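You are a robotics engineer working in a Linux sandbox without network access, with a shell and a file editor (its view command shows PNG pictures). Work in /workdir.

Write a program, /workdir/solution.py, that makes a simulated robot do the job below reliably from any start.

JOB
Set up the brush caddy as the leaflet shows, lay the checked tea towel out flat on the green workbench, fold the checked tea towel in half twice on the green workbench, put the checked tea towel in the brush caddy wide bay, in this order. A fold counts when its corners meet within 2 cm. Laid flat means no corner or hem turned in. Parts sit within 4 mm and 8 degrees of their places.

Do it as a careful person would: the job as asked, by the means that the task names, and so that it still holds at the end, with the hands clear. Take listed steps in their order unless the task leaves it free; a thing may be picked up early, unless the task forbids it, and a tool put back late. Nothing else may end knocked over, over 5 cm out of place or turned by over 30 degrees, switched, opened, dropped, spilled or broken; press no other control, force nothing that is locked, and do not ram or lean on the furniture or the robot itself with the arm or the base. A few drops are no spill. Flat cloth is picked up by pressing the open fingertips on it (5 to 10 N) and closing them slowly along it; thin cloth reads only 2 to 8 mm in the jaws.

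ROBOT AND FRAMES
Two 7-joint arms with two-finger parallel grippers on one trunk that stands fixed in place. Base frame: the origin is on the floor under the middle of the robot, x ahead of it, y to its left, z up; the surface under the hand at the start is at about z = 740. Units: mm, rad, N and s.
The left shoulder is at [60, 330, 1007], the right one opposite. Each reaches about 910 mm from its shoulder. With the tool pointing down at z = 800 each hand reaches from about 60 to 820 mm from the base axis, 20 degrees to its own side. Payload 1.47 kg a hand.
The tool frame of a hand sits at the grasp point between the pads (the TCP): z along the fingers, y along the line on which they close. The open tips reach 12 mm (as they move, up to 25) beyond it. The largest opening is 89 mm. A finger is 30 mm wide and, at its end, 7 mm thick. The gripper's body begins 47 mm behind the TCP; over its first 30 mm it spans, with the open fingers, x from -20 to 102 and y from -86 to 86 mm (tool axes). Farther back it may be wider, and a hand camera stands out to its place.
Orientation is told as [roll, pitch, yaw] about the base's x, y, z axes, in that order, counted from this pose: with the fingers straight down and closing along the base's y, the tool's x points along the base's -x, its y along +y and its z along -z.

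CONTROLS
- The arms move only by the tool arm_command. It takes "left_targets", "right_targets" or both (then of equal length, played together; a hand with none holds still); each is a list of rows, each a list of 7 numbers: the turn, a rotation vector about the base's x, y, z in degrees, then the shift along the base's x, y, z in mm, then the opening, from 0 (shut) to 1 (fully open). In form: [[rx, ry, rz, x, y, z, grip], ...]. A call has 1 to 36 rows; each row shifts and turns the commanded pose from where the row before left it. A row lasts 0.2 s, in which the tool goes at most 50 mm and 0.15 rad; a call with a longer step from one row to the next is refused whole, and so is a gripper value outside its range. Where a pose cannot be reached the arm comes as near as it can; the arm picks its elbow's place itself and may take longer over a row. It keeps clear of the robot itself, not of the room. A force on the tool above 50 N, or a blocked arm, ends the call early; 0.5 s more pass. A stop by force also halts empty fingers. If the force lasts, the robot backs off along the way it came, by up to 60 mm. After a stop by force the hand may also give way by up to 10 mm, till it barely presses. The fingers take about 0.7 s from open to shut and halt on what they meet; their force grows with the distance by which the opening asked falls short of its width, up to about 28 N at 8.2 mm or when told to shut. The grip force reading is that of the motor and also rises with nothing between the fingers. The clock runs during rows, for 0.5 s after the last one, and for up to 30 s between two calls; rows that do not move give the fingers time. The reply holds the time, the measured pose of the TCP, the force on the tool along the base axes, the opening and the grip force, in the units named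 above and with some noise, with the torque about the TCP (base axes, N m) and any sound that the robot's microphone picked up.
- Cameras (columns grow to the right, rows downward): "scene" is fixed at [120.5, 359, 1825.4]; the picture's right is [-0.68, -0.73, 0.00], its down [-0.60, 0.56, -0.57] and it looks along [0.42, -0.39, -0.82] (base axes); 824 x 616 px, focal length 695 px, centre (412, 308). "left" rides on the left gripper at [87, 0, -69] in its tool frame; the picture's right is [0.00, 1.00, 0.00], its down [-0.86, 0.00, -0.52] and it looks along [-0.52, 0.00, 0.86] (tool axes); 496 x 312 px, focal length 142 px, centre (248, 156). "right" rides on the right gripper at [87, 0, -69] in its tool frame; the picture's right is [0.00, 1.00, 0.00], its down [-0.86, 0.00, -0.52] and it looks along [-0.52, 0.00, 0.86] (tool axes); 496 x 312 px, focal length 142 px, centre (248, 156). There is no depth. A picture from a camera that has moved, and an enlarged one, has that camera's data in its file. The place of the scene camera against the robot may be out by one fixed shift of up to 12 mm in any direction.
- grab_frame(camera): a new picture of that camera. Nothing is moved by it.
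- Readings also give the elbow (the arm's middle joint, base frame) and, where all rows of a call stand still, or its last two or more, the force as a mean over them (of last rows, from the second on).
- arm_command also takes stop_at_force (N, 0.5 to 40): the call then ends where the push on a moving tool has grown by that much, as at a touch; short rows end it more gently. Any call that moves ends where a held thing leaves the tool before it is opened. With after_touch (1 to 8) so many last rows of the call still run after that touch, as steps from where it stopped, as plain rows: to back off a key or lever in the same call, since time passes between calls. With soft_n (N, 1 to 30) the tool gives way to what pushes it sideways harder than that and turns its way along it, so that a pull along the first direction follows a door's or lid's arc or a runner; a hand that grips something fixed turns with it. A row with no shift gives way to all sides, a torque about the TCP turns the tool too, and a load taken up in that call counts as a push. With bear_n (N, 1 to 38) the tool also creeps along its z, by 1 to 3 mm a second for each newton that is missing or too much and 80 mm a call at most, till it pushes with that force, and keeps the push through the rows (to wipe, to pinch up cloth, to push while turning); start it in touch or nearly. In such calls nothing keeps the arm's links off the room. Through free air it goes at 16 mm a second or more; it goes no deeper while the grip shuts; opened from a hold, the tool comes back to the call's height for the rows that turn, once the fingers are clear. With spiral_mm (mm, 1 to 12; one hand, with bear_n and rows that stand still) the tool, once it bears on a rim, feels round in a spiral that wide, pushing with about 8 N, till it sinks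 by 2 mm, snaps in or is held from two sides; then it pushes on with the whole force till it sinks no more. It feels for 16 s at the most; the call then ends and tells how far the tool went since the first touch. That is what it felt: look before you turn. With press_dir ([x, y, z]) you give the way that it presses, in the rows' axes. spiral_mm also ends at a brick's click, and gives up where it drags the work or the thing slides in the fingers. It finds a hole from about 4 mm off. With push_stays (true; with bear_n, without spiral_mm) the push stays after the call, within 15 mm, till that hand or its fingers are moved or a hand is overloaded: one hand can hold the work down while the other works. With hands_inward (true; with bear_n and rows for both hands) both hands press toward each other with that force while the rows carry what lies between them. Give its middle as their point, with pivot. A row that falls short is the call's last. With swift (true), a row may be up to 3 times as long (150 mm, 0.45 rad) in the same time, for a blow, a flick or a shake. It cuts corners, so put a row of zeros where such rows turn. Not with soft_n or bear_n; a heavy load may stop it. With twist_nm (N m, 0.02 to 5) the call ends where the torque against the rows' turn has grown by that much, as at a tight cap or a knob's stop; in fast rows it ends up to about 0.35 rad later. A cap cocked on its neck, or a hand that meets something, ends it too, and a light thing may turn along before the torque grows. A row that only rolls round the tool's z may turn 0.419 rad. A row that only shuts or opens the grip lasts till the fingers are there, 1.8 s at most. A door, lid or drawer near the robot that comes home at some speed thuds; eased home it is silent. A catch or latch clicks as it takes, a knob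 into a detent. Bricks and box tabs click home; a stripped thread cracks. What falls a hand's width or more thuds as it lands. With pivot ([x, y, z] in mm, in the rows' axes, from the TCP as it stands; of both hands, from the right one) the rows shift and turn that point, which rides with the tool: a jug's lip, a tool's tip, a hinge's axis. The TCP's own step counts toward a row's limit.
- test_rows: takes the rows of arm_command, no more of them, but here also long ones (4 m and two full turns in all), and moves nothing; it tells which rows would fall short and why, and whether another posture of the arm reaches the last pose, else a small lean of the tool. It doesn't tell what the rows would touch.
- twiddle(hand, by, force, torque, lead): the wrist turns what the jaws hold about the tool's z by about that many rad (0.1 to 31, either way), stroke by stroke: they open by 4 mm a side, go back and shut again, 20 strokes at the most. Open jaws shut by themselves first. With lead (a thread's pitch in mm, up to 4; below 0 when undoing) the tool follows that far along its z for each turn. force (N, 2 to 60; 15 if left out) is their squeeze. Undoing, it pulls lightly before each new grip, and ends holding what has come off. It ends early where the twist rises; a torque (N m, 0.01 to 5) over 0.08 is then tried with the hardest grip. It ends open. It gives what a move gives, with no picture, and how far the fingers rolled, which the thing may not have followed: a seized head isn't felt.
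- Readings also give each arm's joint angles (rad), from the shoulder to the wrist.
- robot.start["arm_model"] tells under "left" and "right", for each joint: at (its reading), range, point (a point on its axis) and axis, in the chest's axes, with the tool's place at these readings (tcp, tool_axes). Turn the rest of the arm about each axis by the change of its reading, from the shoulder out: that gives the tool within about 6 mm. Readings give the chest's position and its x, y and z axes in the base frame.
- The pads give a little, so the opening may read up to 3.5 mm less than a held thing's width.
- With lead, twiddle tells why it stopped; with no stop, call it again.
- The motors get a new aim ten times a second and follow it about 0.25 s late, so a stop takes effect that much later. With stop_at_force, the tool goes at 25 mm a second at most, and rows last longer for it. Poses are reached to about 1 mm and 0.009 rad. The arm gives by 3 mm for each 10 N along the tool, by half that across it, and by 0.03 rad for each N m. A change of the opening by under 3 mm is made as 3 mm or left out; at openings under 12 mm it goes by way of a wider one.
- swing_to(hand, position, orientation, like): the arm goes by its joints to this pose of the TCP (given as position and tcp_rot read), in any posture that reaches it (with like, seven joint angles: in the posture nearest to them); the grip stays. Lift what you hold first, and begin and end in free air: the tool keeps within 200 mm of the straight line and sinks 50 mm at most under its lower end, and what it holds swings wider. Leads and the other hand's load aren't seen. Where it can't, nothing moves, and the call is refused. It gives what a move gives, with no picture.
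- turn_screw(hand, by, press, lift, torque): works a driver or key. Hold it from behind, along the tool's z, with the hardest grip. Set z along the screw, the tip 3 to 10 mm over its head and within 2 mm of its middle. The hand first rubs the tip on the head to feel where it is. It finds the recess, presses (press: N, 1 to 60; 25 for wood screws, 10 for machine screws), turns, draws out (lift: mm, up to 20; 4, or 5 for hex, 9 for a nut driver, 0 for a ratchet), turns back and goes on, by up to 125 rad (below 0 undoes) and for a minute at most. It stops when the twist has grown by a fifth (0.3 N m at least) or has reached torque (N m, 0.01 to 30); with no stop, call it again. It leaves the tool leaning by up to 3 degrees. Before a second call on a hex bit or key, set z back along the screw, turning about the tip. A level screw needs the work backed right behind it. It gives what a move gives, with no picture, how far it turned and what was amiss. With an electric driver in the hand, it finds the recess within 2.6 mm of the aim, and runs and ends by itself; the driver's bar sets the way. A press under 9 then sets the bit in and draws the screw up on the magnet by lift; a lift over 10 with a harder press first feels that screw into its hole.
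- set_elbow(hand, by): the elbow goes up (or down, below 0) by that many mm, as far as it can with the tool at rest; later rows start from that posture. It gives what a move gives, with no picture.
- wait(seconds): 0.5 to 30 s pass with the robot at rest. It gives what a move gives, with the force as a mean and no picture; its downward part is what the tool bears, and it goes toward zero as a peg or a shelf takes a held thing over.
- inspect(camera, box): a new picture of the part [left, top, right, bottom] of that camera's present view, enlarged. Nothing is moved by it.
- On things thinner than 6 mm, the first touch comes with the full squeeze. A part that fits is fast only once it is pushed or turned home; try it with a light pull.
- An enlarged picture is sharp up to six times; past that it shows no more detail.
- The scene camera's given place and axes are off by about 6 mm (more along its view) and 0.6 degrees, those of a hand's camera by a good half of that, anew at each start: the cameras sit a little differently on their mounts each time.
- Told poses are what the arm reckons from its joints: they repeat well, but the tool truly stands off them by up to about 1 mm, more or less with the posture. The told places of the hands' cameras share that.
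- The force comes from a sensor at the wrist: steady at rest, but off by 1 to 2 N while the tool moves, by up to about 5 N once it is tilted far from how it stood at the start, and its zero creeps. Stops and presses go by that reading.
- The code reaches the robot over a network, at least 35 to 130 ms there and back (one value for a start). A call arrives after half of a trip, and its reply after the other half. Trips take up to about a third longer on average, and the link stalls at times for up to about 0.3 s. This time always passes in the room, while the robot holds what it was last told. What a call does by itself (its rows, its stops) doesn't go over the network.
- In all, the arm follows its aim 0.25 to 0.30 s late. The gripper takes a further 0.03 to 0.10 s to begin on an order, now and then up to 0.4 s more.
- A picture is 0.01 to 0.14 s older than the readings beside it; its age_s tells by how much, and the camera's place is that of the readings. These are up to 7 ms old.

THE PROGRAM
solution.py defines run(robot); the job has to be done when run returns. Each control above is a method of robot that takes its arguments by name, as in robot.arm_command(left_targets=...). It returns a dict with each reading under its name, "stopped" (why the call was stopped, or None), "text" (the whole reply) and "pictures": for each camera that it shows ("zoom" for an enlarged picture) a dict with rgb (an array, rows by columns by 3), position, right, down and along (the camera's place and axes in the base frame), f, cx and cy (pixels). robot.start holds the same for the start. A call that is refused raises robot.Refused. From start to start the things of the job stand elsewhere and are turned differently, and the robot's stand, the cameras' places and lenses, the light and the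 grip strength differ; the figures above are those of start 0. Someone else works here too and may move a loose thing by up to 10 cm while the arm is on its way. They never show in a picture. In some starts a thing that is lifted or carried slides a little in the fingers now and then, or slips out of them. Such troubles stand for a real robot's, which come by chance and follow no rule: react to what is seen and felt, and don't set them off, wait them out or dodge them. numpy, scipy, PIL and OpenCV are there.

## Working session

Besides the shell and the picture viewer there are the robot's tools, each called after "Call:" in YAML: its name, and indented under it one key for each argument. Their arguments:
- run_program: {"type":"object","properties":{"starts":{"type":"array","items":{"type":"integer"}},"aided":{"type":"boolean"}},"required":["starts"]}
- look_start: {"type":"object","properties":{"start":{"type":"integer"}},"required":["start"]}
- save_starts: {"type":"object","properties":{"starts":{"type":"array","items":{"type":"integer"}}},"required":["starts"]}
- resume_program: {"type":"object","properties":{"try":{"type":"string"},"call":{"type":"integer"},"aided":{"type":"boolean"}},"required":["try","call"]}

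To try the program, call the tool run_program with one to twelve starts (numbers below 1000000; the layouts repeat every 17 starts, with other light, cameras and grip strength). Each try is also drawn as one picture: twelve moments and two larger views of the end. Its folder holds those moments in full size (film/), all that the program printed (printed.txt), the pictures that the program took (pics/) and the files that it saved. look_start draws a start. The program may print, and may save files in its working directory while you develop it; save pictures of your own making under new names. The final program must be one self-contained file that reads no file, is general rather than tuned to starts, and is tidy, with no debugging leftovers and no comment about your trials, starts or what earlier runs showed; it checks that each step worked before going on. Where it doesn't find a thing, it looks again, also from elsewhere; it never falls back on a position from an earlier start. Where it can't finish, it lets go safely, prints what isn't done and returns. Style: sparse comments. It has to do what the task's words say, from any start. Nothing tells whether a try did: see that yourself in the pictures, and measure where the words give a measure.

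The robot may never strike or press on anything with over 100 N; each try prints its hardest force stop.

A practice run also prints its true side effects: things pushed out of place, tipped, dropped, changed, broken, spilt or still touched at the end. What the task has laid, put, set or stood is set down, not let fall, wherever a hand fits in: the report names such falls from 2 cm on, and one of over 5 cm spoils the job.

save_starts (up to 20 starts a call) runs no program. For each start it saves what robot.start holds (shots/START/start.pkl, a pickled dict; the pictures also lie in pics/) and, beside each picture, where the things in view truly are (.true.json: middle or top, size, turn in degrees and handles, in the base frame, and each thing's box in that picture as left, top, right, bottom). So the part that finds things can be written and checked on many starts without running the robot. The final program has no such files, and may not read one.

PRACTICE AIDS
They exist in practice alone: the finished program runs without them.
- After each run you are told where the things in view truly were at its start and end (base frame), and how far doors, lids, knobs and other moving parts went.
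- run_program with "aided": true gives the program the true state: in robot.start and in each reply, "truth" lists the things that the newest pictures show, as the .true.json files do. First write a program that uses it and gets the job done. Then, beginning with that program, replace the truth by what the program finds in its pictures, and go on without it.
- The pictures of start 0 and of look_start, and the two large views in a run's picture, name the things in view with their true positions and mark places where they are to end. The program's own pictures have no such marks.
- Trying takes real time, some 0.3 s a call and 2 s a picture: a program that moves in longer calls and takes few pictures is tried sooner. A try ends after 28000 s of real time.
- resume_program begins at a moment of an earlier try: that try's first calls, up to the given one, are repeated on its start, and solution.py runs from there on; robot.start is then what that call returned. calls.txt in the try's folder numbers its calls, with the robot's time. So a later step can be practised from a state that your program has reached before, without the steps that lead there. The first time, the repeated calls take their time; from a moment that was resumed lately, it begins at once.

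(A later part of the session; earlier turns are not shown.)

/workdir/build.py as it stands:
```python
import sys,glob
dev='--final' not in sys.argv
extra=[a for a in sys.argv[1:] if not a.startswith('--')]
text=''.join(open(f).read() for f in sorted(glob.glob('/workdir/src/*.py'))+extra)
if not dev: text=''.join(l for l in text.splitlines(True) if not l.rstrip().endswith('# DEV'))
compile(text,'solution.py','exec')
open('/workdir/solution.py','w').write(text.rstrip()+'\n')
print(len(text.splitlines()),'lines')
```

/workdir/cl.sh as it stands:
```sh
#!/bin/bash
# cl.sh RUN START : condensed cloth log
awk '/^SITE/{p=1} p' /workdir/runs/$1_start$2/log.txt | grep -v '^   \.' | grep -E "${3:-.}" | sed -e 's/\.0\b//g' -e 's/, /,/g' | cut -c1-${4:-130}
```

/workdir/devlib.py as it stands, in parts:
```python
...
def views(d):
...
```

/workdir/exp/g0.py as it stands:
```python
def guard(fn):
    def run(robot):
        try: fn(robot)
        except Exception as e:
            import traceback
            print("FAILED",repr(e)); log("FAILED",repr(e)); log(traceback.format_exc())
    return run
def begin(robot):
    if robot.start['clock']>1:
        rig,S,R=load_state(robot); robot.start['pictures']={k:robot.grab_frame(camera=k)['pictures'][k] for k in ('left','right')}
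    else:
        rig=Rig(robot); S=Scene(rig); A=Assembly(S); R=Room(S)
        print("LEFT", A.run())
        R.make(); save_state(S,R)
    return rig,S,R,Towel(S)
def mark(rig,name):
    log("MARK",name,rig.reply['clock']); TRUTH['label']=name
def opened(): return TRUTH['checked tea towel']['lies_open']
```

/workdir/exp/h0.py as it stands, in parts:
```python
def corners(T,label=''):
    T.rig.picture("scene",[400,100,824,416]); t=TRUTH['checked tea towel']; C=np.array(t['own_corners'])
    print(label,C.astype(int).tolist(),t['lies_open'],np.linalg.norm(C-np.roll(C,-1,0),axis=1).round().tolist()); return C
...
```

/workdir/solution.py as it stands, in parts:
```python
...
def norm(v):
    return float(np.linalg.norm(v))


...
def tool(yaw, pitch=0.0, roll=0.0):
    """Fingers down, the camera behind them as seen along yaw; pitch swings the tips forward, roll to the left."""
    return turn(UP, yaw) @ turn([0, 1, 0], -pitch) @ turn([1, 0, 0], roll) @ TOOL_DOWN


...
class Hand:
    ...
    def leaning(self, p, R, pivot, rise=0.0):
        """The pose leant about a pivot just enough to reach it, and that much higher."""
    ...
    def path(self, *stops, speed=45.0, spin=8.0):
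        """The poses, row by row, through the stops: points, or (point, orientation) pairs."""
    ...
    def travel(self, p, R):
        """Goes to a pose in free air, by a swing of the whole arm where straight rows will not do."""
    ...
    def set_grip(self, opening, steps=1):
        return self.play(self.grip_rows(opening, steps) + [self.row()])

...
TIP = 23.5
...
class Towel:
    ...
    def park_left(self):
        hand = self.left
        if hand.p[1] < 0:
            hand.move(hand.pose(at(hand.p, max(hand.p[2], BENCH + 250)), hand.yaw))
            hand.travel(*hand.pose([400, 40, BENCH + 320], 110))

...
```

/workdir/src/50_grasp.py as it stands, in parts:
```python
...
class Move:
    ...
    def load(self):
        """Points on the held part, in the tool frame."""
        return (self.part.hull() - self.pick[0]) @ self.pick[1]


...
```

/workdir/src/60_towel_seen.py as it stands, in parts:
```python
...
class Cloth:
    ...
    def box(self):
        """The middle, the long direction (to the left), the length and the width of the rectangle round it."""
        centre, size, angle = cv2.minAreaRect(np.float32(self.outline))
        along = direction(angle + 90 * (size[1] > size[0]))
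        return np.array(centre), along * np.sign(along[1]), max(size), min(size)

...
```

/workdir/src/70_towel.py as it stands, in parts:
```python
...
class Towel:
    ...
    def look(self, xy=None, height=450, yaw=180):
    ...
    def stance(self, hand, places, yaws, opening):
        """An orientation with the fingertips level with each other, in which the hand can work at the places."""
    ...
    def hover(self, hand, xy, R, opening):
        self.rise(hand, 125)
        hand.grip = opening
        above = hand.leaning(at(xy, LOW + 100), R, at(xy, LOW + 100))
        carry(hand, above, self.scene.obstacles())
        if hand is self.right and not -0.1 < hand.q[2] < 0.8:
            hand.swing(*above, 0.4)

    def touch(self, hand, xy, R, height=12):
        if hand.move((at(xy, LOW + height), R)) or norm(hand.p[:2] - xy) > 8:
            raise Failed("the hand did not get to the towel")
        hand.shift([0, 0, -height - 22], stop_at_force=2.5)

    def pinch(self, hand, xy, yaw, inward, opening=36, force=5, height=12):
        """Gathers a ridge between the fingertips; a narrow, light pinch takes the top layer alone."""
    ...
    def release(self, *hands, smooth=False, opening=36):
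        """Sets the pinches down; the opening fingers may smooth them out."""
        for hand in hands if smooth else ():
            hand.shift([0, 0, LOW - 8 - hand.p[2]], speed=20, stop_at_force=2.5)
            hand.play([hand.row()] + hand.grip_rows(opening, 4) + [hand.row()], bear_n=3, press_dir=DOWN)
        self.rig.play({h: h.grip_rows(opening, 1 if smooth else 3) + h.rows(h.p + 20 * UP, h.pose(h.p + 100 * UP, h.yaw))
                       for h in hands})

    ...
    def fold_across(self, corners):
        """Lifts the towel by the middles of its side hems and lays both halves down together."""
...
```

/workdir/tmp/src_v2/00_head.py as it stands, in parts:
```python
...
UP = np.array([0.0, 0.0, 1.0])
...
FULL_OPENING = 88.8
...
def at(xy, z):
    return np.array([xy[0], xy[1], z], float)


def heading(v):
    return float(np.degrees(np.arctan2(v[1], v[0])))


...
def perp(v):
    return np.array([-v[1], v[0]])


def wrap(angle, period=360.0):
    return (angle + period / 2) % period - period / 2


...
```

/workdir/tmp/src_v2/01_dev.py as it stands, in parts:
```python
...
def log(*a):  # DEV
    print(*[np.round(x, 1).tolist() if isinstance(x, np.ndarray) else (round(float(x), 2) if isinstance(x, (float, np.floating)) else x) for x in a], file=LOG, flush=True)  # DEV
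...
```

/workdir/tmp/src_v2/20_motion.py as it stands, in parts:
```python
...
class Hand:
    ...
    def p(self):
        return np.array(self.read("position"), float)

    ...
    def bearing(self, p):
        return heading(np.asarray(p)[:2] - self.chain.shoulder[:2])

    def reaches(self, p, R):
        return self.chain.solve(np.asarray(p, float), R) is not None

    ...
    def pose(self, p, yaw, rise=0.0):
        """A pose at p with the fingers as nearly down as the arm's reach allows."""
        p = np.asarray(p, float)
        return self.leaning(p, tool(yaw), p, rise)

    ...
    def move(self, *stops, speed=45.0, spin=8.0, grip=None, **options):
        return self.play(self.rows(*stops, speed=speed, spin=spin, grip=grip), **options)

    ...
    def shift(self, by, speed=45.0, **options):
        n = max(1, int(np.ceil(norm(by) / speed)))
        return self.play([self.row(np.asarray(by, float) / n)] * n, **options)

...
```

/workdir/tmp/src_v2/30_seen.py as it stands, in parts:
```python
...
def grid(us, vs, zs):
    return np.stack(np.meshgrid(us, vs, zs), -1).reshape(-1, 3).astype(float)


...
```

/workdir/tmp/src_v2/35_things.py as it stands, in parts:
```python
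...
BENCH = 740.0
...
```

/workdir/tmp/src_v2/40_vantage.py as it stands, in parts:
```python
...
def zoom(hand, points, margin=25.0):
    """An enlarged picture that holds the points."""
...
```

Call:
resume_program:
  try: "060_start8"
  call: 449
  aided: true

```text
start 8: the program ran to its end; ended at 755 s after 48 calls; force stops 0; side effects: none; picture: runs/061_start8/film.png
truly, at the start (base frame, mm): brush caddy middle [382.0, -82.0, 760.0], turned -86.0 degrees; caddy handle middle [631.0, -110.0, 791.0], turned -90.0 degrees; red tube middle [543.0, 17.0, 783.0], turned -90.0 degrees; red stencil brush middle [597.0, -33.0, 811.0], turned -90.0 degrees; paste stick middle [589.0, -85.0, 787.0], turned 156.0 degrees; yellow tube middle [543.0, -33.0, 783.0], turned -90.0 degrees; yellow stencil brush middle [597.0, 67.0, 811.0], turned -90.0 degrees; paste stick middle [553.0, -138.0, 787.0], turned -90.0 degrees; blue tube middle [703.0, 74.0, 754.0], turned -96.0 degrees; blue stencil brush middle [597.0, 17.0, 811.0], turned -90.0 degrees; paste stick middle [567.0, -261.0, 781.0], turned 5.0 degrees; checked tea towel middle [468.0, -439.0, 761.0], its own corners [[432.0, -319.0, 741.0], [421.0, -436.0, 741.0], [453.0, -550.0, 741.0], [480.0, -382.0, 742.0]], 20% lying open; green workbench top [648.0, -298.0, 740.0], turned -90.0 degrees; brush caddy wide bay top [379.0, -27.0, 748.0], turned -86.0 degrees; small yellow t-shirt middle [519.0, 437.0, 772.0], its own corners (two of the hem, then the upper outer ends) [[428.0, 407.0, 746.0], [515.0, 399.0, 742.0], [593.0, 366.0, 743.0], [487.0, 532.0, 741.0]], the middle of its top edge [608.0, 483.0, 747.0], 23% lying open; brush board middle [583.0, -58.0, 758.0], turned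 -90.0 degrees
truly, at the end (base frame, mm): brush caddy middle [380.0, 19.0, 760.0], turned -87.0 degrees; caddy handle middle [382.0, -28.0, 793.0], turned -177.0 degrees; red tube middle [444.0, -55.0, 785.0], turned 137.0 degrees; red stencil brush middle [440.0, -55.0, 827.0], turned -75.0 degrees; paste stick middle [326.0, -108.0, 789.0], turned 81.0 degrees; yellow tube middle [384.0, -57.0, 785.0], turned -14.0 degrees; yellow stencil brush middle [382.0, -53.0, 827.0], turned -120.0 degrees; paste stick middle [448.0, -102.0, 789.0], turned -165.0 degrees; blue tube middle [324.0, -60.0, 785.0], turned -145.0 degrees; blue stencil brush middle [321.0, -57.0, 827.0], turned -106.0 degrees; paste stick middle [386.0, -106.0, 789.0], turned -85.0 degrees; checked tea towel middle [428.0, -415.0, 746.0], its own corners [[608.0, -492.0, 741.0], [462.0, -239.0, 741.0], [245.0, -390.0, 741.0], [411.0, -566.0, 741.0]], 72% lying open; green workbench top [648.0, -298.0, 740.0], turned -90.0 degrees; brush caddy wide bay top [377.0, 73.0, 748.0], turned -87.0 degrees; brush board middle [583.0, -41.0, 758.0], turned -90.0 degrees
start [[583, -559, 741], [596, -264, 741], [283, -247, 741], [275, -534, 741]] 0.99 [295.0, 313.0, 287.0, 309.0]
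  pressed [[583, -559, 741], [596, -264, 741], [283, -247, 741], [275, -537, 741]] 0.99 [295.0, 313.0, 290.0, 309.0]
patted [[583, -559, 741], [596, -264, 741], [283, -247, 741], [275, -536, 741]] 0.99 [295.0, 313.0, 289.0, 309.0]
left [21, 12, 6, 0, 0, 0, 0] [True, True, True, True, True, True, True]
right [0, 0, 0, 0, 0, 0, 0] [True, True, True, True, True, True, True]
spin2 [[582, -260, 741], [287, -244, 741], [274, -557, 741], [565, -559, 741]] 0.97 [295.0, 313.0, 291.0, 299.0]
spin1 [[608, -492, 741], [462, -239, 741], [245, -390, 741], [411, -566, 741]] 0.72 [292.0, 264.0, 242.0, 210.0]
```

```bash
cd /workdir && cat > tmp/tops.py <<'E'
import cv2,numpy as np,glob,sys
fs=[f for d in sys.argv[1:] for f in sorted(glob.glob('runs/%s/top*.png'%d))]
ims=[cv2.imread(f)[:,:520] for f in fs]; ims+=[ims[0]*0]*(-len(ims)%4 if len(ims)>4 else 0)
cv2.imwrite('tmp/m.png',np.vstack([np.hstack(ims[k:k+4]) for k in range(0,len(ims),4)]))
E
python3 tmp/tops.py 061_start8
```

```text
(no output)
```

View /workdir/tmp/m.png

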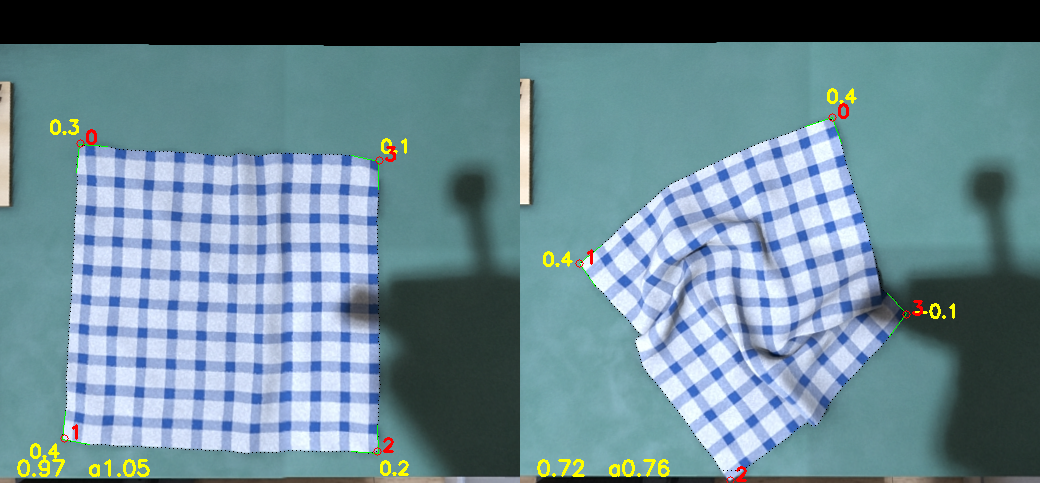

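```bash
cd /workdir && grep "bear_n" runs/060_start8/log.txt | head -6 | cut -c1-150; cat > exp/h1.py <<'E'
def plough(T,hinge,out,w,along):
    hand=T.right; P=lambda s:hinge+(s-7)*out
    yaws=sorted((heading(out)+s for s in (-90,90)),key=lambda yaw:abs(wrap(yaw-hand.bearing(hinge)+180)))
    R=T.stance(hand,[P(-w-25),P(10)],yaws,0); T.hover(hand,P(-w-25),R,0); T.touch(hand,P(-w-25),R,25); z=hand.p[2]; print('z',z,hand.force)
    hand.move(at(P(-w-25),z+1),at(P(-w+6),z+1),speed=6); corners(T,' pushed %.1f %s'%(hand.p[2],hand.force)); zoom(hand,at(hinge,BENCH)+grid([-40,40],[-50,50],0),5)
    hand.move(at(P(-w+11),z+8),at(P(-w/2+6),z+13),speed=4); corners(T,' lifted'); zoom(hand,at(hinge,BENCH)+grid([-40,40],[-50,50],0),5)
    hand.move(at(P(14),z+9),at(P(20),z+4),speed=6); corners(T,' over'); zoom(hand,at(hinge,BENCH)+grid([-40,40],[-50,50],0),5)
    hand.shift(at(along,0),speed=15); corners(T,' along')
    hand.move(hand.p+60*UP)
@guard
def run(robot):
    rig,S,R,T=begin(robot); L,H=T.left,T.right
    C=corners(T,'start')[:,:2]; out=np.array([-1.,0])
    plough(T,C[0]+[-29,20],out,29,np.array([0,250])); corners(T,'done'); T.look()
E
python3 build.py exp/g0.py exp/h0.py exp/h1.py
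```

```text
   . 642.4 rt44 r 13 [260.8, -497.3, 768.5] y-90 l15 j3 -0.0 F [2.2, 0.9, 4.8] g 0.0 21.4 {'bear_n': 4, 'press_dir': [0, 0, -1]} 
   . 642.4 rt44 l 13 [260.6, -282.3, 765.7] y90 l1 j3 0.4 F [2.4, -0.1, 3.3] g 0.0 22.8 {'bear_n': 4, 'press_dir': [0, 0, -1]} 
   . 643.7 rt48 l 3 [282.0, -282.6, 765.6] y90 l0 j3 0.4 F [-1.1, 0.4, 4.5] g 0.0 22.9 {'bear_n': 4, 'press_dir': [0, 0, -1], 'push_stays': True} 
   . 643.7 rt48 r 3 [283.4, -496.1, 768.6] y-90 l15 j3 0.0 F [-0.6, 0.5, 3.7] g 0.0 20.7 {'bear_n': 4, 'press_dir': [0, 0, -1], 'push_stays': True} 
   . 645.0 rt51 l 3 [306.1, -283.4, 765.7] y90 l0 j3 0.4 F [-1.2, 0.1, 4.8] g 0.0 22.8 {'bear_n': 4, 'press_dir': [0, 0, -1], 'push_stays': True} 
   . 645.0 rt51 r 3 [307.6, -496.1, 768.5] y-90 l15 j3 0.0 F [-0.6, 0.4, 4.1] g 0.0 20.8 {'bear_n': 4, 'press_dir': [0, 0, -1], 'push_stays': True} 
2236 lines
```

Call:
resume_program:
  try: "054_start8"
  call: 488
  aided: true

```text
start 8: the program ran to its end; ended at 761 s after 27 calls; force stops 0; side effects: none; picture: runs/062_start8/film.png
truly, at the start (base frame, mm): brush caddy middle [382.0, -82.0, 760.0], turned -86.0 degrees; caddy handle middle [631.0, -110.0, 791.0], turned -90.0 degrees; red tube middle [543.0, 17.0, 783.0], turned -90.0 degrees; red stencil brush middle [597.0, -33.0, 811.0], turned -90.0 degrees; paste stick middle [589.0, -85.0, 787.0], turned 156.0 degrees; yellow tube middle [543.0, -33.0, 783.0], turned -90.0 degrees; yellow stencil brush middle [597.0, 67.0, 811.0], turned -90.0 degrees; paste stick middle [553.0, -138.0, 787.0], turned -90.0 degrees; blue tube middle [703.0, 74.0, 754.0], turned -96.0 degrees; blue stencil brush middle [597.0, 17.0, 811.0], turned -90.0 degrees; paste stick middle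 [567.0, -261.0, 781.0], turned 5.0 degrees; checked tea towel middle [468.0, -439.0, 761.0], its own corners [[432.0, -319.0, 741.0], [421.0, -436.0, 741.0], [453.0, -550.0, 741.0], [480.0, -382.0, 742.0]], 20% lying open; green workbench top [648.0, -298.0, 740.0], turned -90.0 degrees; brush caddy wide bay top [379.0, -27.0, 748.0], turned -86.0 degrees; small yellow t-shirt middle [519.0, 437.0, 772.0], its own corners (two of the hem, then the upper outer ends) [[428.0, 407.0, 746.0], [515.0, 399.0, 742.0], [593.0, 366.0, 743.0], [487.0, 532.0, 741.0]], the middle of its top edge [608.0, 483.0, 747.0], 23% lying open; brush board middle [583.0, -58.0, 758.0], turned -90.0 degrees
truly, at the end (base frame, mm): brush caddy middle [380.0, 19.0, 760.0], turned -87.0 degrees; caddy handle middle [382.0, -28.0, 793.0], turned -177.0 degrees; red tube middle [444.0, -55.0, 785.0], turned 137.0 degrees; red stencil brush middle [440.0, -55.0, 827.0], turned -75.0 degrees; paste stick middle [326.0, -108.0, 789.0], turned 81.0 degrees; yellow tube middle [384.0, -57.0, 785.0], turned -14.0 degrees; yellow stencil brush middle [382.0, -53.0, 827.0], turned -120.0 degrees; paste stick middle [448.0, -102.0, 789.0], turned -165.0 degrees; blue tube middle [324.0, -60.0, 785.0], turned -145.0 degrees; blue stencil brush middle [321.0, -57.0, 827.0], turned -106.0 degrees; paste stick middle [386.0, -106.0, 789.0], turned -85.0 degrees; checked tea towel middle [422.0, -396.0, 742.0], its own corners [[309.0, -544.0, 741.0], [323.0, -256.0, 748.0], [577.0, -248.0, 744.0], [556.0, -526.0, 756.0]], 89% lying open; green workbench top [648.0, -298.0, 740.0], turned -90.0 degrees; brush caddy wide bay top [377.0, 73.0, 748.0], turned -87.0 degrees; brush board middle [583.0, -41.0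, 758.0], turned -90.0 degrees
start [[323, -546, 742], [323, -256, 748], [577, -241, 745], [569, -520, 756]] 0.91 [290.0, 254.0, 279.0, 248.0]
z 766.3 [0.3 0.8 1.4]
 pushed 766.6 [0.6 0.8 0.4] [[308, -544, 742], [323, -256, 748], [577, -248, 744], [556, -526, 756]] 0.89 [288.0, 254.0, 279.0, 249.0]
 lifted [[309, -544, 741], [323, -256, 748], [577, -248, 744], [556, -526, 756]] 0.89 [288.0, 254.0, 279.0, 248.0]
 over [[309, -544, 741], [323, -256, 748], [577, -248, 744], [556, -526, 756]] 0.89 [288.0, 254.0, 279.0, 248.0]
 along [[309, -544, 741], [323, -256, 748], [577, -248, 744], [556, -526, 756]] 0.89 [288.0, 254.0, 279.0, 248.0]
done [[309, -544, 741], [323, -256, 748], [577, -248, 744], [556, -526, 756]] 0.89 [288.0, 254.0, 279.0, 248.0]
```

```bash
cd /workdir && cat > tmp/zs.py <<'E'
import cv2,numpy as np,glob,sys,pickle
"""zs.py dir : hand zooms (not panorama) + tops"""
d='runs/'+sys.argv[1]; V=[]
with open(d+'/views.pkl','rb') as f:
    while True:
        try: V.append(pickle.load(f))
        except EOFError: break
fs=[f for f in sorted(glob.glob(d+'/pics/*zoom.png'))]
fs=fs[-len(V):]; cams=[v['camera'] for v in V]
pick=[f for f,c in zip(fs,cams) if c!='scene']; n=len(glob.glob(d+'/top*.png')); pick=pick[:len(pick)-4*n]
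ims=[cv2.resize(cv2.imread(f),(500,315),interpolation=cv2.INTER_AREA) for f in pick]+[cv2.resize(cv2.imread(f)[-441:,:700],(500,315)) for f in sorted(glob.glob(d+'/top*.png'))]
ims+=[ims[0]*0]*(-len(ims)%4)
cv2.imwrite('tmp/m.png',np.vstack([np.hstack(ims[k:k+4]) for k in range(0,len(ims),4)]))
E
python3 tmp/zs.py 062_start8
```

```text
(no output)
```

View /workdir/tmp/m.png

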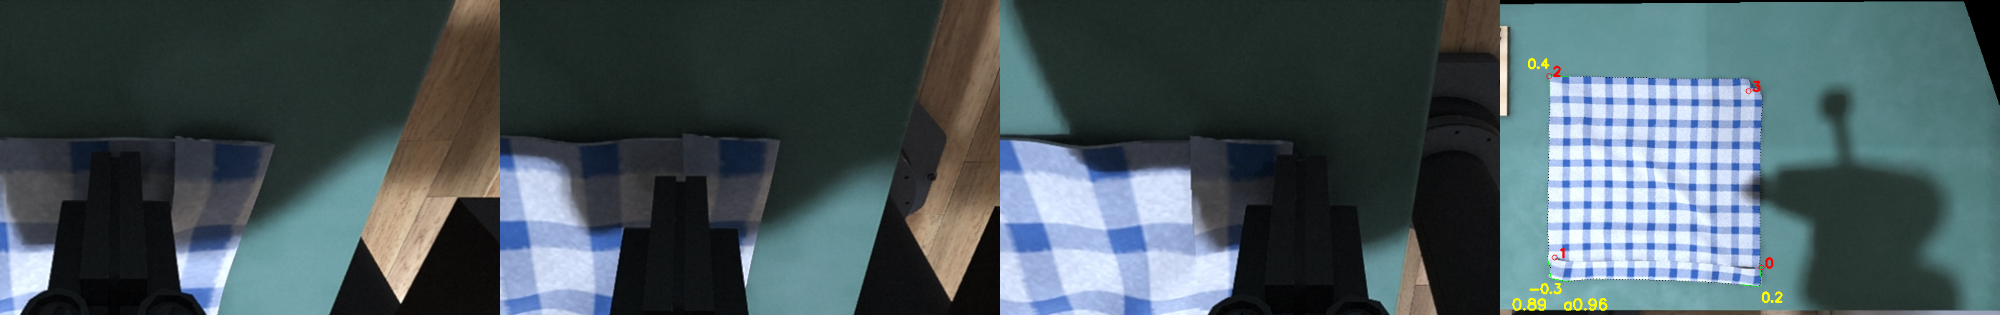

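```bash
cd /workdir && cat > exp/h1.py <<'E'
def gaps(C): return (C[1]-C[2]).round()[:2],(C[0]-C[3]).round()[:2]
@guard
def run(robot):
    rig,S,R,T=begin(robot); L,H=T.left,T.right
    C=corners(T,'start')[:,:2]
    for x in (230,200,170):
        for z in (60,150):
            rows=L.rows(L.pose([300,-263,BENCH+200],90),L.pose([x,-263,BENCH+z],90))
            print(x,z,L.reaches(*L.pose([x,-263,BENCH+z],90)),robot.test_rows(left_targets=rows)['text'][:300])
    T.fold_across(C[[1,2,3,0]]); C=corners(T,'fold1'); print(gaps(C)); cl=T.look()
    log("HERE",rig.reply['clock'])
    centre,along,_,_=cl.box()
    for off,force in ((80,18),(-80,10)):
        T.pinch(H,centre+off*along,heading(perp(along)),np.zeros(2),FULL_OPENING,force,20); print(force,H.opening,H.p)
        H.shift([0,0,40],speed=20); C=corners(T,' lifted'); print(gaps(C)); T.release(H,smooth=True,opening=FULL_OPENING); C=corners(T,' down'); print(gaps(C))
    T.look()
E
python3 build.py exp/g0.py exp/h0.py exp/h1.py
```

```text
2238 lines
```

Call:
resume_program:
  try: "060_start8"
  call: 449
  aided: true

```text
start 8: the program ran to its end; ended at 777 s after 68 calls; force stops 0; side effects: none; picture: runs/063_start8/film.png
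truly, at the start (base frame, mm): brush caddy middle [382.0, -82.0, 760.0], turned -86.0 degrees; caddy handle middle [631.0, -110.0, 791.0], turned -90.0 degrees; red tube middle [543.0, 17.0, 783.0], turned -90.0 degrees; red stencil brush middle [597.0, -33.0, 811.0], turned -90.0 degrees; paste stick middle [589.0, -85.0, 787.0], turned 156.0 degrees; yellow tube middle [543.0, -33.0, 783.0], turned -90.0 degrees; yellow stencil brush middle [597.0, 67.0, 811.0], turned -90.0 degrees; paste stick middle [553.0, -138.0, 787.0], turned -90.0 degrees; blue tube middle [703.0, 74.0, 754.0], turned -96.0 degrees; blue stencil brush middle [597.0, 17.0, 811.0], turned -90.0 degrees; paste stick middle [567.0, -261.0, 781.0], turned 5.0 degrees; checked tea towel middle [468.0, -439.0, 761.0], its own corners [[432.0, -319.0, 741.0], [421.0, -436.0, 741.0], [453.0, -550.0, 741.0], [480.0, -382.0, 742.0]], 20% lying open; green workbench top [648.0, -298.0, 740.0], turned -90.0 degrees; brush caddy wide bay top [379.0, -27.0, 748.0], turned -86.0 degrees; small yellow t-shirt middle [519.0, 437.0, 772.0], its own corners (two of the hem, then the upper outer ends) [[428.0, 407.0, 746.0], [515.0, 399.0, 742.0], [593.0, 366.0, 743.0], [487.0, 532.0, 741.0]], the middle of its top edge [608.0, 483.0, 747.0], 23% lying open; brush board middle [583.0, -58.0, 758.0], turned -90.0 degrees
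truly, at the end (base frame, mm): brush caddy middle [380.0, 19.0, 760.0], turned -87.0 degrees; caddy handle middle [382.0, -28.0, 793.0], turned -177.0 degrees; red tube middle [444.0, -55.0, 785.0], turned 137.0 degrees; red stencil brush middle [440.0, -55.0, 827.0], turned -75.0 degrees; paste stick middle [326.0, -108.0, 789.0], turned 81.0 degrees; yellow tube middle [384.0, -57.0, 785.0], turned -14.0 degrees; yellow stencil brush middle [382.0, -53.0, 827.0], turned -120.0 degrees; paste stick middle [448.0, -102.0, 789.0], turned -165.0 degrees; blue tube middle [324.0, -60.0, 785.0], turned -145.0 degrees; blue stencil brush middle [321.0, -57.0, 827.0], turned -106.0 degrees; paste stick middle [386.0, -106.0, 789.0], turned -85.0 degrees; checked tea towel middle [396.0, -394.0, 747.0], its own corners [[464.0, -495.0, 741.0], [472.0, -289.0, 741.0], [466.0, -259.0, 749.0], [432.0, -506.0, 757.0]], 40% lying open; green workbench top [648.0, -298.0, 740.0], turned -90.0 degrees; brush caddy wide bay top [377.0, 73.0, 748.0], turned -87.0 degrees; brush board middle [583.0, -41.0, 758.0], turned -90.0 degrees
start [[583, -559, 741], [596, -264, 741], [283, -247, 741], [275, -534, 741]] 0.99 [295.0, 313.0, 287.0, 309.0]
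230 60 True every row is in reach
230 150 True every row is in reach
200 60 True left hand would fall short: row 11, 12 (row 11: the arm would meet the other arm; short by 15.0 mm and 0.0 rad; no clear posture reaches the last pose from here; it does with the tool turned by [-0.262, 0.0, 0.0] rad about the base axes)
200 150 True left hand would fall short: row 11 (row 11: the arm would meet the other arm; short by 37.0 mm and 0.0 rad; no clear posture reaches the last pose from here; it does with the tool turned by [-0.367, 0.367, 0.0] rad about the base axes)
170 60 True left hand would fall short: row 11, 12, 13 (row 11: the arm would meet the other arm; short by 12.0 mm and 0.0 rad; no clear posture reaches the last pose from here; it does with the tool turned by [-0.524, 0.0, 0.0] rad about the base axes)
170 150 True left hand would fall short: row 10, 11, 12 (row 10: the arm would meet the other arm; short by 10.0 mm and 0.0 rad; no clear posture reaches the last pose from here)
fold1 [[473, -541, 741], [474, -246, 743], [468, -240, 745], [444, -513, 742]] 0.52 [295.0, 9.0, 274.0, 40.0]
(array([ 6., -6.]), array([ 29., -28.]))
18 10.0 [ 394.6 -309.4  771.9]
 lifted [[477, -496, 741], [456, -281, 746], [451, -244, 748], [446, -472, 742]] 0.38 [216.0, 37.0, 228.0, 39.0]
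(array([  5., -37.]), array([ 31., -24.]))
 down [[476, -498, 741], [466, -269, 742], [456, -238, 749], [446, -473, 742]] 0.41 [229.0, 33.0, 235.0, 39.0]
(array([ 10., -31.]), array([ 30., -25.]))
10 3.6 [ 394.4 -470.9  775.9]
 lifted [[423, -507, 775], [472, -291, 741], [467, -260, 748], [431, -499, 795]] 0.39 [224.0, 32.0, 246.0, 23.0]
(array([  5., -31.]), array([-8., -8.]))
 down [[464, -495, 741], [472, -289, 741], [466, -259, 749], [432, -506, 757]] 0.4 [206.0, 32.0, 249.0, 37.0]
(array([  6., -30.]), array([32., 11.]))
```

```bash
cd /workdir && python3 tmp/tops.py 063_start8; grep HERE runs/063_start8/log.txt; grep -n inspect runs/063_start8/calls.txt | tail -14
```

```text
HERE 729.5
452:452 687.8 s inspect
480:480 725.2 s inspect
483:483 729.6 s inspect
484:484 729.6 s inspect
485:485 729.7 s inspect
486:486 729.7 s inspect
495:495 745.3 s inspect
499:499 752.2 s inspect
507:507 767.8 s inspect
511:511 774.6 s inspect
514:514 777.1 s inspect
515:515 777.1 s inspect
516:516 777.2 s inspect
517:517 777.2 s inspect
```

View /workdir/tmp/m.png

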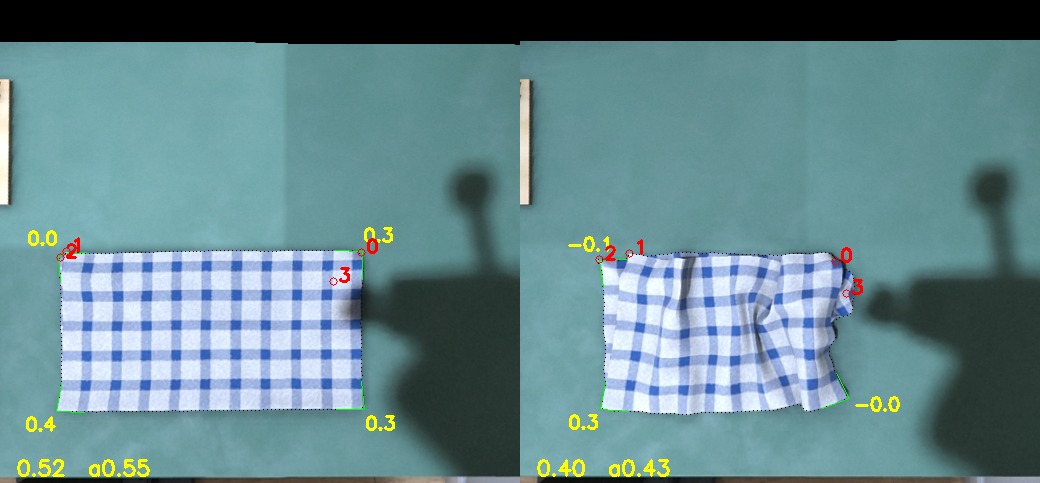

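```bash
cd /workdir && ./cl.sh 063 8 . 160 | head -20; for s in 0 1 2 6 12 13; do echo "== $s"; ./cl.sh 049 $s . 140 | awk '/MARK fold1/{p=1} /MARK restore/{p=0} p' | grep -E "TOWEL|AIR|PINCH|MARK"; done
```

```text
SITE [285,-245] 695.77
CARRY 850 100
PINCH right [429.6,-529.5] -92.07 0 2.4 28.1 766.3
CARRY 850 60.22
PINCH left [438.8,-275.5] 87.93 3 2.4 22.3 766.7
SPAN 258.7
AIR [474.7,-264.2,946.2] [474.3,-522.9,944.8] 2.4 2.4
TOWEL [[471,-543,778],[485,-254,786],[475,-243,780],[478,-523,788]] 0.09 936 [289,16,280,23]
TOWEL [[473,-541,741],[474,-246,743],[468,-240,745],[444,-513,742]] 0.52 752 [295,9,274,40]
HERE 729.5
CARRY 850 100
PINCH right [393.9,-309.9] -179.48 0 10.3 25.5 767.4
CARRY 850 100
PINCH right [395.3,-469.9] -179.48 0 7.2 20.4 769.3
TOWEL [[464,-495,741],[472,-289,741],[466,-259,749],[432,-506,757]] 0.4 773 [206,32,249,37]
== 0
MARK fold1 592.5
PINCH right [425.5,-532.4] -95.88 0 2.4 24.3 766
PINCH left [452.2,-273.2] 84.12 3 2.4 20 766.8
AIR [473.9,-265,945.3] [475.1,-534,944.9] 2.4 2.4
TOWEL [[477,-550,776],[502,-263,786],[489,-251,783],[476,-547,775]] 0.08 935 [288,18,296,3]
TOWEL [[475,-547,742],[469,-255,755],[472,-247,744],[475,-544,741]] 0.51 755 [292,14,297,3]
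TOWEL [[475,-547,742],[469,-255,755],[472,-247,744],[475,-544,741]] 0.51 755 [292,14,297,3]
TOWEL [[475,-547,742],[469,-255,755],[472,-247,744],[475,-544,741]] 0.51 755 [292,14,297,3]
MARK fold2 639
PINCH right [397.5,-407.5] -179.5 0 3.6 27.6 766.9
AIR [400.3,40.3,1059.5] [413.9,-689.9,964.6] 35.5 3.6
TOWEL [[476,-672,834],[450,-638,836],[460,-651,807],[479,-659,840]] 0.08 977 [43,33,39,15]
TOWEL [[480,-549,741],[452,-517,741],[463,-558,741],[478,-533,741]] 0.22 786 [43,42,29,16]
TOWEL [[480,-549,741],[452,-517,741],[463,-558,741],[478,-533,741]] 0.22 786 [43,42,29,16]
== 1
MARK fold1 636.3
PINCH right [447.1,-541.2] -92.12 0 2.4 24.7 766.2
PINCH left [457.4,-264] 87.88 3 2.4 18.5 766.6
AIR [475,-263.5,945.4] [475.6,-549,944.7] 2.4 2.4
TOWEL [[493,-258,790],[525,-283,803],[469,-567,788],[472,-561,786]] 0.08 937 [43,290,7,304]
TOWEL [[460,-251,746],[455,-256,765],[461,-566,741],[459,-563,741]] 0.52 765 [20,311,4,312]
TOWEL [[460,-251,746],[455,-256,765],[461,-566,741],[459,-563,741]] 0.52 765 [20,311,4,312]
TOWEL [[460,-251,746],[455,-256,765],[461,-566,741],[459,-563,741]] 0.52 765 [20,311,4,312]
MARK fold2 683.9
PINCH right [389,-416.1] -179.79 0 8.8 10.8 766.9
AIR [399.9,39.8,1061.4] [414.9,-689.8,965.2] 36.4 8.4
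TOWEL [[466,-673,793],[450,-651,802],[490,-702,834],[470,-694,820]] 0.07 974 [29,72,26,34]
TOWEL [[470,-582,743],[462,-564,741],[490,-544,742],[472,-558,753]] 0.29 758 [20,34,25,26]
TOWEL [[470,-582,743],[462,-564,741],[490,-544,742],[472,-558,753]] 0.29 758 [20,34,25,26]
== 2
MARK fold1 579.2
PINCH right [415.9,-538.8] -93.03 0 6 3 766.7
PINCH left [429.4,-283.1] 86.97 3 2.4 17.8 767.2
AIR [452.5,-264.4,946] [453.4,-524.4,945.2] 2.4 2.4
TOWEL [[458,-552,790],[457,-261,778],[457,-238,783],[455,-525,764]] 0.08 935 [291,24,288,38]
TOWEL [[438,-549,743],[454,-255,741],[442,-231,743],[464,-523,745]] 0.53 753 [294,27,293,37]
TOWEL [[438,-549,743],[454,-255,741],[442,-231,743],[464,-523,745]] 0.53 753 [294,27,293,37]
TOWEL [[438,-549,743],[454,-255,741],[442,-231,743],[464,-523,745]] 0.53 753 [294,27,293,37]
MARK fold2 632.9
PINCH right [378.2,-400.5] 180 0 10.8 23.1 767.3
AIR [400,39.5,1060.6] [393,-690.4,965.4] 35.7 10.8
TOWEL [[445,-705,828],[458,-693,825],[365,-591,742],[352,-716,741]] 0.14 969 [18,161,126,128]
TOWEL [[457,-546,746],[481,-540,746],[370,-556,741],[317,-659,758]] 0.31 786 [25,112,117,180]
TOWEL [[457,-546,746],[481,-540,746],[370,-556,741],[317,-659,758]] 0.31 786 [25,112,117,180]
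== 6
MARK fold1 764.7
PINCH right [460.5,-538] -95.51 0 2.3 14.8 766.1
PINCH left [486.8,-265.4] 84.49 6 2.3 21.5 767.4
AIR [474.1,-264.1,945.5] [475.2,-542.5,945.1] 2.3 2.3
TOWEL [[488,-560,788],[469,-557,786],[467,-245,789],[479,-256,795]] 0.09 936 [19,312,17,304]
TOWEL [[463,-558,747],[460,-556,742],[459,-237,743],[462,-248,743]] 0.51 750 [6,319,11,310]
TOWEL [[463,-558,747],[460,-556,742],[459,-237,743],[462,-248,743]] 0.51 750 [6,319,11,310]
TOWEL [[463,-558,747],[460,-556,742],[459,-237,743],[462,-248,743]] 0.51 750 [6,319,11,310]
MARK fold2 822.3
PINCH right [389.2,-405.8] -179.8 0 4 27.9 766.8
AIR [400.9,39,1060.4] [415.7,-691.5,966] 36.4 4
TOWEL [[487,-710,832],[484,-687,833],[485,-672,806],[480,-672,815]] 0.07 976 [23,31,10,42]
TOWEL [[487,-551,754],[482,-552,747],[482,-578,745],[486,-563,745]] 0.27 754 [9,26,16,15]
TOWEL [[487,-551,754],[482,-552,747],[482,-578,745],[486,-563,745]] 0.27 754 [9,26,16,15]
== 12
MARK fold1 495.9
PINCH right [465.5,-526.3] -86.43 0 2.3 28.1 766.4
PINCH left [448.2,-249.4] 93.57 0 2.3 27.8 765.7
AIR [474.9,-263.4,945.4] [474.8,-549.3,944.9] 2.3 2.3
TOWEL [[493,-564,789],[469,-562,790],[462,-257,792],[495,-253,795]] 0.09 938 [24,305,33,311]
TOWEL [[463,-561,757],[460,-564,741],[457,-250,741],[463,-252,749]] 0.49 757 [17,314,10,309]
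TOWEL [[463,-561,757],[460,-564,741],[457,-250,741],[463,-252,749]] 0.49 757 [17,314,10,309]
TOWEL [[463,-561,757],[460,-564,741],[457,-250,741],[463,-252,749]] 0.49 757 [17,314,10,309]
MARK fold2 544.8
PINCH right [390,-418.8] -179.73 0 11.6 27.8 767.3
AIR [400.4,39.1,1060.3] [414.9,-690.7,964.3] 36.5 11.3
TOWEL [[475,-726,835],[476,-702,832],[476,-672,801],[472,-662,805]] 0.08 969 [24,43,11,71]
TOWEL [[485,-549,760],[480,-550,745],[479,-577,748],[479,-572,741]] 0.26 772 [16,27,9,30]
TOWEL [[485,-549,760],[480,-550,745],[479,-577,748],[479,-572,741]] 0.26 772 [16,27,9,30]
== 13
MARK fold1 601.5
PINCH right [489.7,-529.2] -88.29 0 2.4 27.8 766.3
PINCH left [481.4,-251.2] 91.71 3 2.4 27.7 766.6
AIR [514.2,-264.5,946.2] [514.5,-549.2,944.6] 2.4 2.4
TOWEL [[536,-562,789],[505,-560,786],[507,-253,792],[525,-254,796]] 0.09 939 [31,307,18,308]
TOWEL [[501,-560,756],[500,-561,743],[499,-244,741],[503,-249,744]] 0.49 756 [13,317,7,311]
TOWEL [[501,-560,756],[500,-561,743],[499,-244,741],[503,-249,744]] 0.49 756 [13,317,7,311]
TOWEL [[501,-560,756],[500,-561,743],[499,-244,741],[503,-249,744]] 0.49 756 [13,317,7,311]
MARK fold2 650.3
PINCH right [427.5,-413.9] 179.83 0 9.6 27.5 767
AIR [399.8,39.8,1059.4] [454.7,-690.5,965.2] 36.4 9.2
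TOWEL [[513,-714,829],[387,-692,749],[451,-601,741],[522,-657,793]] 0.15 964 [151,112,104,68]
TOWEL [[539,-533,757],[413,-641,745],[448,-571,741],[543,-575,741]] 0.33 785 [166,78,95,45]
TOWEL [[539,-533,757],[413,-641,745],[448,-571,741],[543,-575,741]] 0.33 785 [166,78,95,45]
```

```bash
cd /workdir && cat > exp/h1.py <<'E'
def side(T,p,r=130): zoom(T.left,np.array(p,float)+grid([-r,r],[-r,r],[-r*.7,r*.7]),5)
@guard
def run(robot):
    rig,S,R,T=begin(robot); L,H=T.left,T.right
    C=corners(T,'start')[:,:2]; mid=(C[0]+C[1])/2; d=D
    T.pinch(H,mid-[156-d,0],180,np.zeros(2),OPEN,10,20); print(H.opening,H.p); corners(T,'pinched')
    H.move(at(H.p,BENCH+215),speed=25); corners(T,'air')
    L.travel(*L.leaning(at([400,-130],BENCH+230),tool(-100,45),at([400,-130],BENCH+230))); side(T,H.p-[-50,0,90]); T.park_left()
    x=S.front-25; y=-450
    H.move((at([x+40,y],BENCH+215),tool(YAW)),at([x,y],BENCH+215),at([x,y],BENCH+60),speed=20,spin=5); corners(T,'beyond')
    H.move(at([x+50,y],BENCH+45),at([x+140,y],BENCH+40),speed=15); corners(T,'drawn')
    H.move(at([x+230,y],BENCH+36),(at([x+250,y],BENCH+8)-TIP*tool(YAW,0,ROLL)[:,2],tool(YAW,0,ROLL)),speed=15); corners(T,'laid'); zoom(H,H.p+grid([-150,50],[-100,100],-20),5)
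    H.set_grip(24,3); H.move(H.p-25*H.R[:,2],H.p+100*UP,speed=25); C=corners(T,'done'); print(np.linalg.norm(C[:,None]-C,axis=-1).round()); T.look()
D,OPEN,YAW,ROLL=28,66,90,-30
E
python3 build.py exp/g0.py exp/h0.py exp/h1.py; python3 - <<E
import sys; sys.path.insert(0,'.')
import os; os.chdir('tmp')
import importlib.util
sp=importlib.util.spec_from_file_location('s','../solution.py'); s=importlib.util.module_from_spec(sp); sp.loader.exec_module(s)
print(s.tool(90,0,-30)[:,2], s.tool(90)[:,0], s.tool(270,0,30)[:,2])
E
```

```text
2236 lines
[ 5.00000000e-01 -3.06161700e-17 -8.66025404e-01] [-6.123234e-17 -1.000000e+00  0.000000e+00] [ 5.00000000e-01 -9.18485099e-17 -8.66025404e-01]
```

```bash
cd /workdir && sed -i 's/^D,OPEN,YAW,ROLL=.*/D,OPEN,YAW,ROLL=28,66,90,30/' exp/h1.py && python3 build.py exp/g0.py exp/h0.py exp/h1.py
```

```text
2236 lines
```

Call:
resume_program:
  try: "063_start8"
  call: 486
  aided: true

```text
start 8: the program ran to its end; ended at 778 s after 33 calls; force stops 0; side effects: none; picture: runs/064_start8/film.png
truly, at the start (base frame, mm): brush caddy middle [382.0, -82.0, 760.0], turned -86.0 degrees; caddy handle middle [631.0, -110.0, 791.0], turned -90.0 degrees; red tube middle [543.0, 17.0, 783.0], turned -90.0 degrees; red stencil brush middle [597.0, -33.0, 811.0], turned -90.0 degrees; paste stick middle [589.0, -85.0, 787.0], turned 156.0 degrees; yellow tube middle [543.0, -33.0, 783.0], turned -90.0 degrees; yellow stencil brush middle [597.0, 67.0, 811.0], turned -90.0 degrees; paste stick middle [553.0, -138.0, 787.0], turned -90.0 degrees; blue tube middle [703.0, 74.0, 754.0], turned -96.0 degrees; blue stencil brush middle [597.0, 17.0, 811.0], turned -90.0 degrees; paste stick middle [567.0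, -261.0, 781.0], turned 5.0 degrees; checked tea towel middle [468.0, -439.0, 761.0], its own corners [[432.0, -319.0, 741.0], [421.0, -436.0, 741.0], [453.0, -550.0, 741.0], [480.0, -382.0, 742.0]], 20% lying open; green workbench top [648.0, -298.0, 740.0], turned -90.0 degrees; brush caddy wide bay top [379.0, -27.0, 748.0], turned -86.0 degrees; small yellow t-shirt middle [519.0, 437.0, 772.0], its own corners (two of the hem, then the upper outer ends) [[428.0, 407.0, 746.0], [515.0, 399.0, 742.0], [593.0, 366.0, 743.0], [487.0, 532.0, 741.0]], the middle of its top edge [608.0, 483.0, 747.0], 23% lying open; brush board middle [583.0, -58.0, 758.0], turned -90.0 degrees
truly, at the end (base frame, mm): brush caddy middle [380.0, 19.0, 760.0], turned -87.0 degrees; caddy handle middle [382.0, -28.0, 793.0], turned -177.0 degrees; red tube middle [444.0, -55.0, 785.0], turned 137.0 degrees; red stencil brush middle [440.0, -55.0, 827.0], turned -75.0 degrees; paste stick middle [326.0, -108.0, 789.0], turned 81.0 degrees; yellow tube middle [384.0, -57.0, 785.0], turned -14.0 degrees; yellow stencil brush middle [382.0, -53.0, 827.0], turned -120.0 degrees; paste stick middle [448.0, -102.0, 789.0], turned -165.0 degrees; blue tube middle [324.0, -60.0, 785.0], turned -145.0 degrees; blue stencil brush middle [321.0, -57.0, 827.0], turned -106.0 degrees; paste stick middle [386.0, -106.0, 789.0], turned -85.0 degrees; checked tea towel middle [433.0, -480.0, 755.0], its own corners [[330.0, -519.0, 741.0], [361.0, -468.0, 741.0], [369.0, -461.0, 741.0], [365.0, -499.0, 746.0]], 23% lying open; green workbench top [648.0, -298.0, 740.0], turned -90.0 degrees; brush caddy wide bay top [377.0, 73.0, 748.0], turned -87.0 degrees; brush board middle [583.0, -41.0, 758.0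], turned -90.0 degrees
start [[473, -541, 741], [474, -246, 743], [468, -240, 745], [444, -513, 742]] 0.52 [295.0, 9.0, 274.0, 40.0]
3.6 [ 344.9 -393.6  775.8]
pinched [[455, -527, 741], [453, -259, 744], [448, -253, 745], [430, -496, 743]] 0.43 [268.0, 8.0, 244.0, 40.0]
air [[403, -397, 783], [396, -373, 788], [385, -390, 775], [406, -397, 811]] 0.1 [25.0, 24.0, 42.0, 28.0]
beyond [[219, -538, 640], [247, -485, 679], [255, -446, 670], [213, -531, 664]] 0.11 [72.0, 41.0, 95.0, 26.0]
drawn [[225, -499, 728], [262, -456, 741], [271, -449, 741], [254, -487, 744]] 0.2 [58.0, 11.0, 42.0, 35.0]
laid [[331, -515, 741], [362, -468, 741], [369, -460, 742], [367, -498, 747]] 0.2 [56.0, 11.0, 38.0, 40.0]
done [[330, -519, 741], [361, -468, 741], [369, -461, 741], [365, -499, 746]] 0.23 [60.0, 11.0, 39.0, 41.0]
[[ 0. 60. 70. 41.]
 [60.  0. 11. 32.]
 [70. 11.  0. 39.]
 [41. 32. 39.  0.]]
```

```bash
cd /workdir && python3 tmp/zs.py 064_start8
```

```text
(no output)
```

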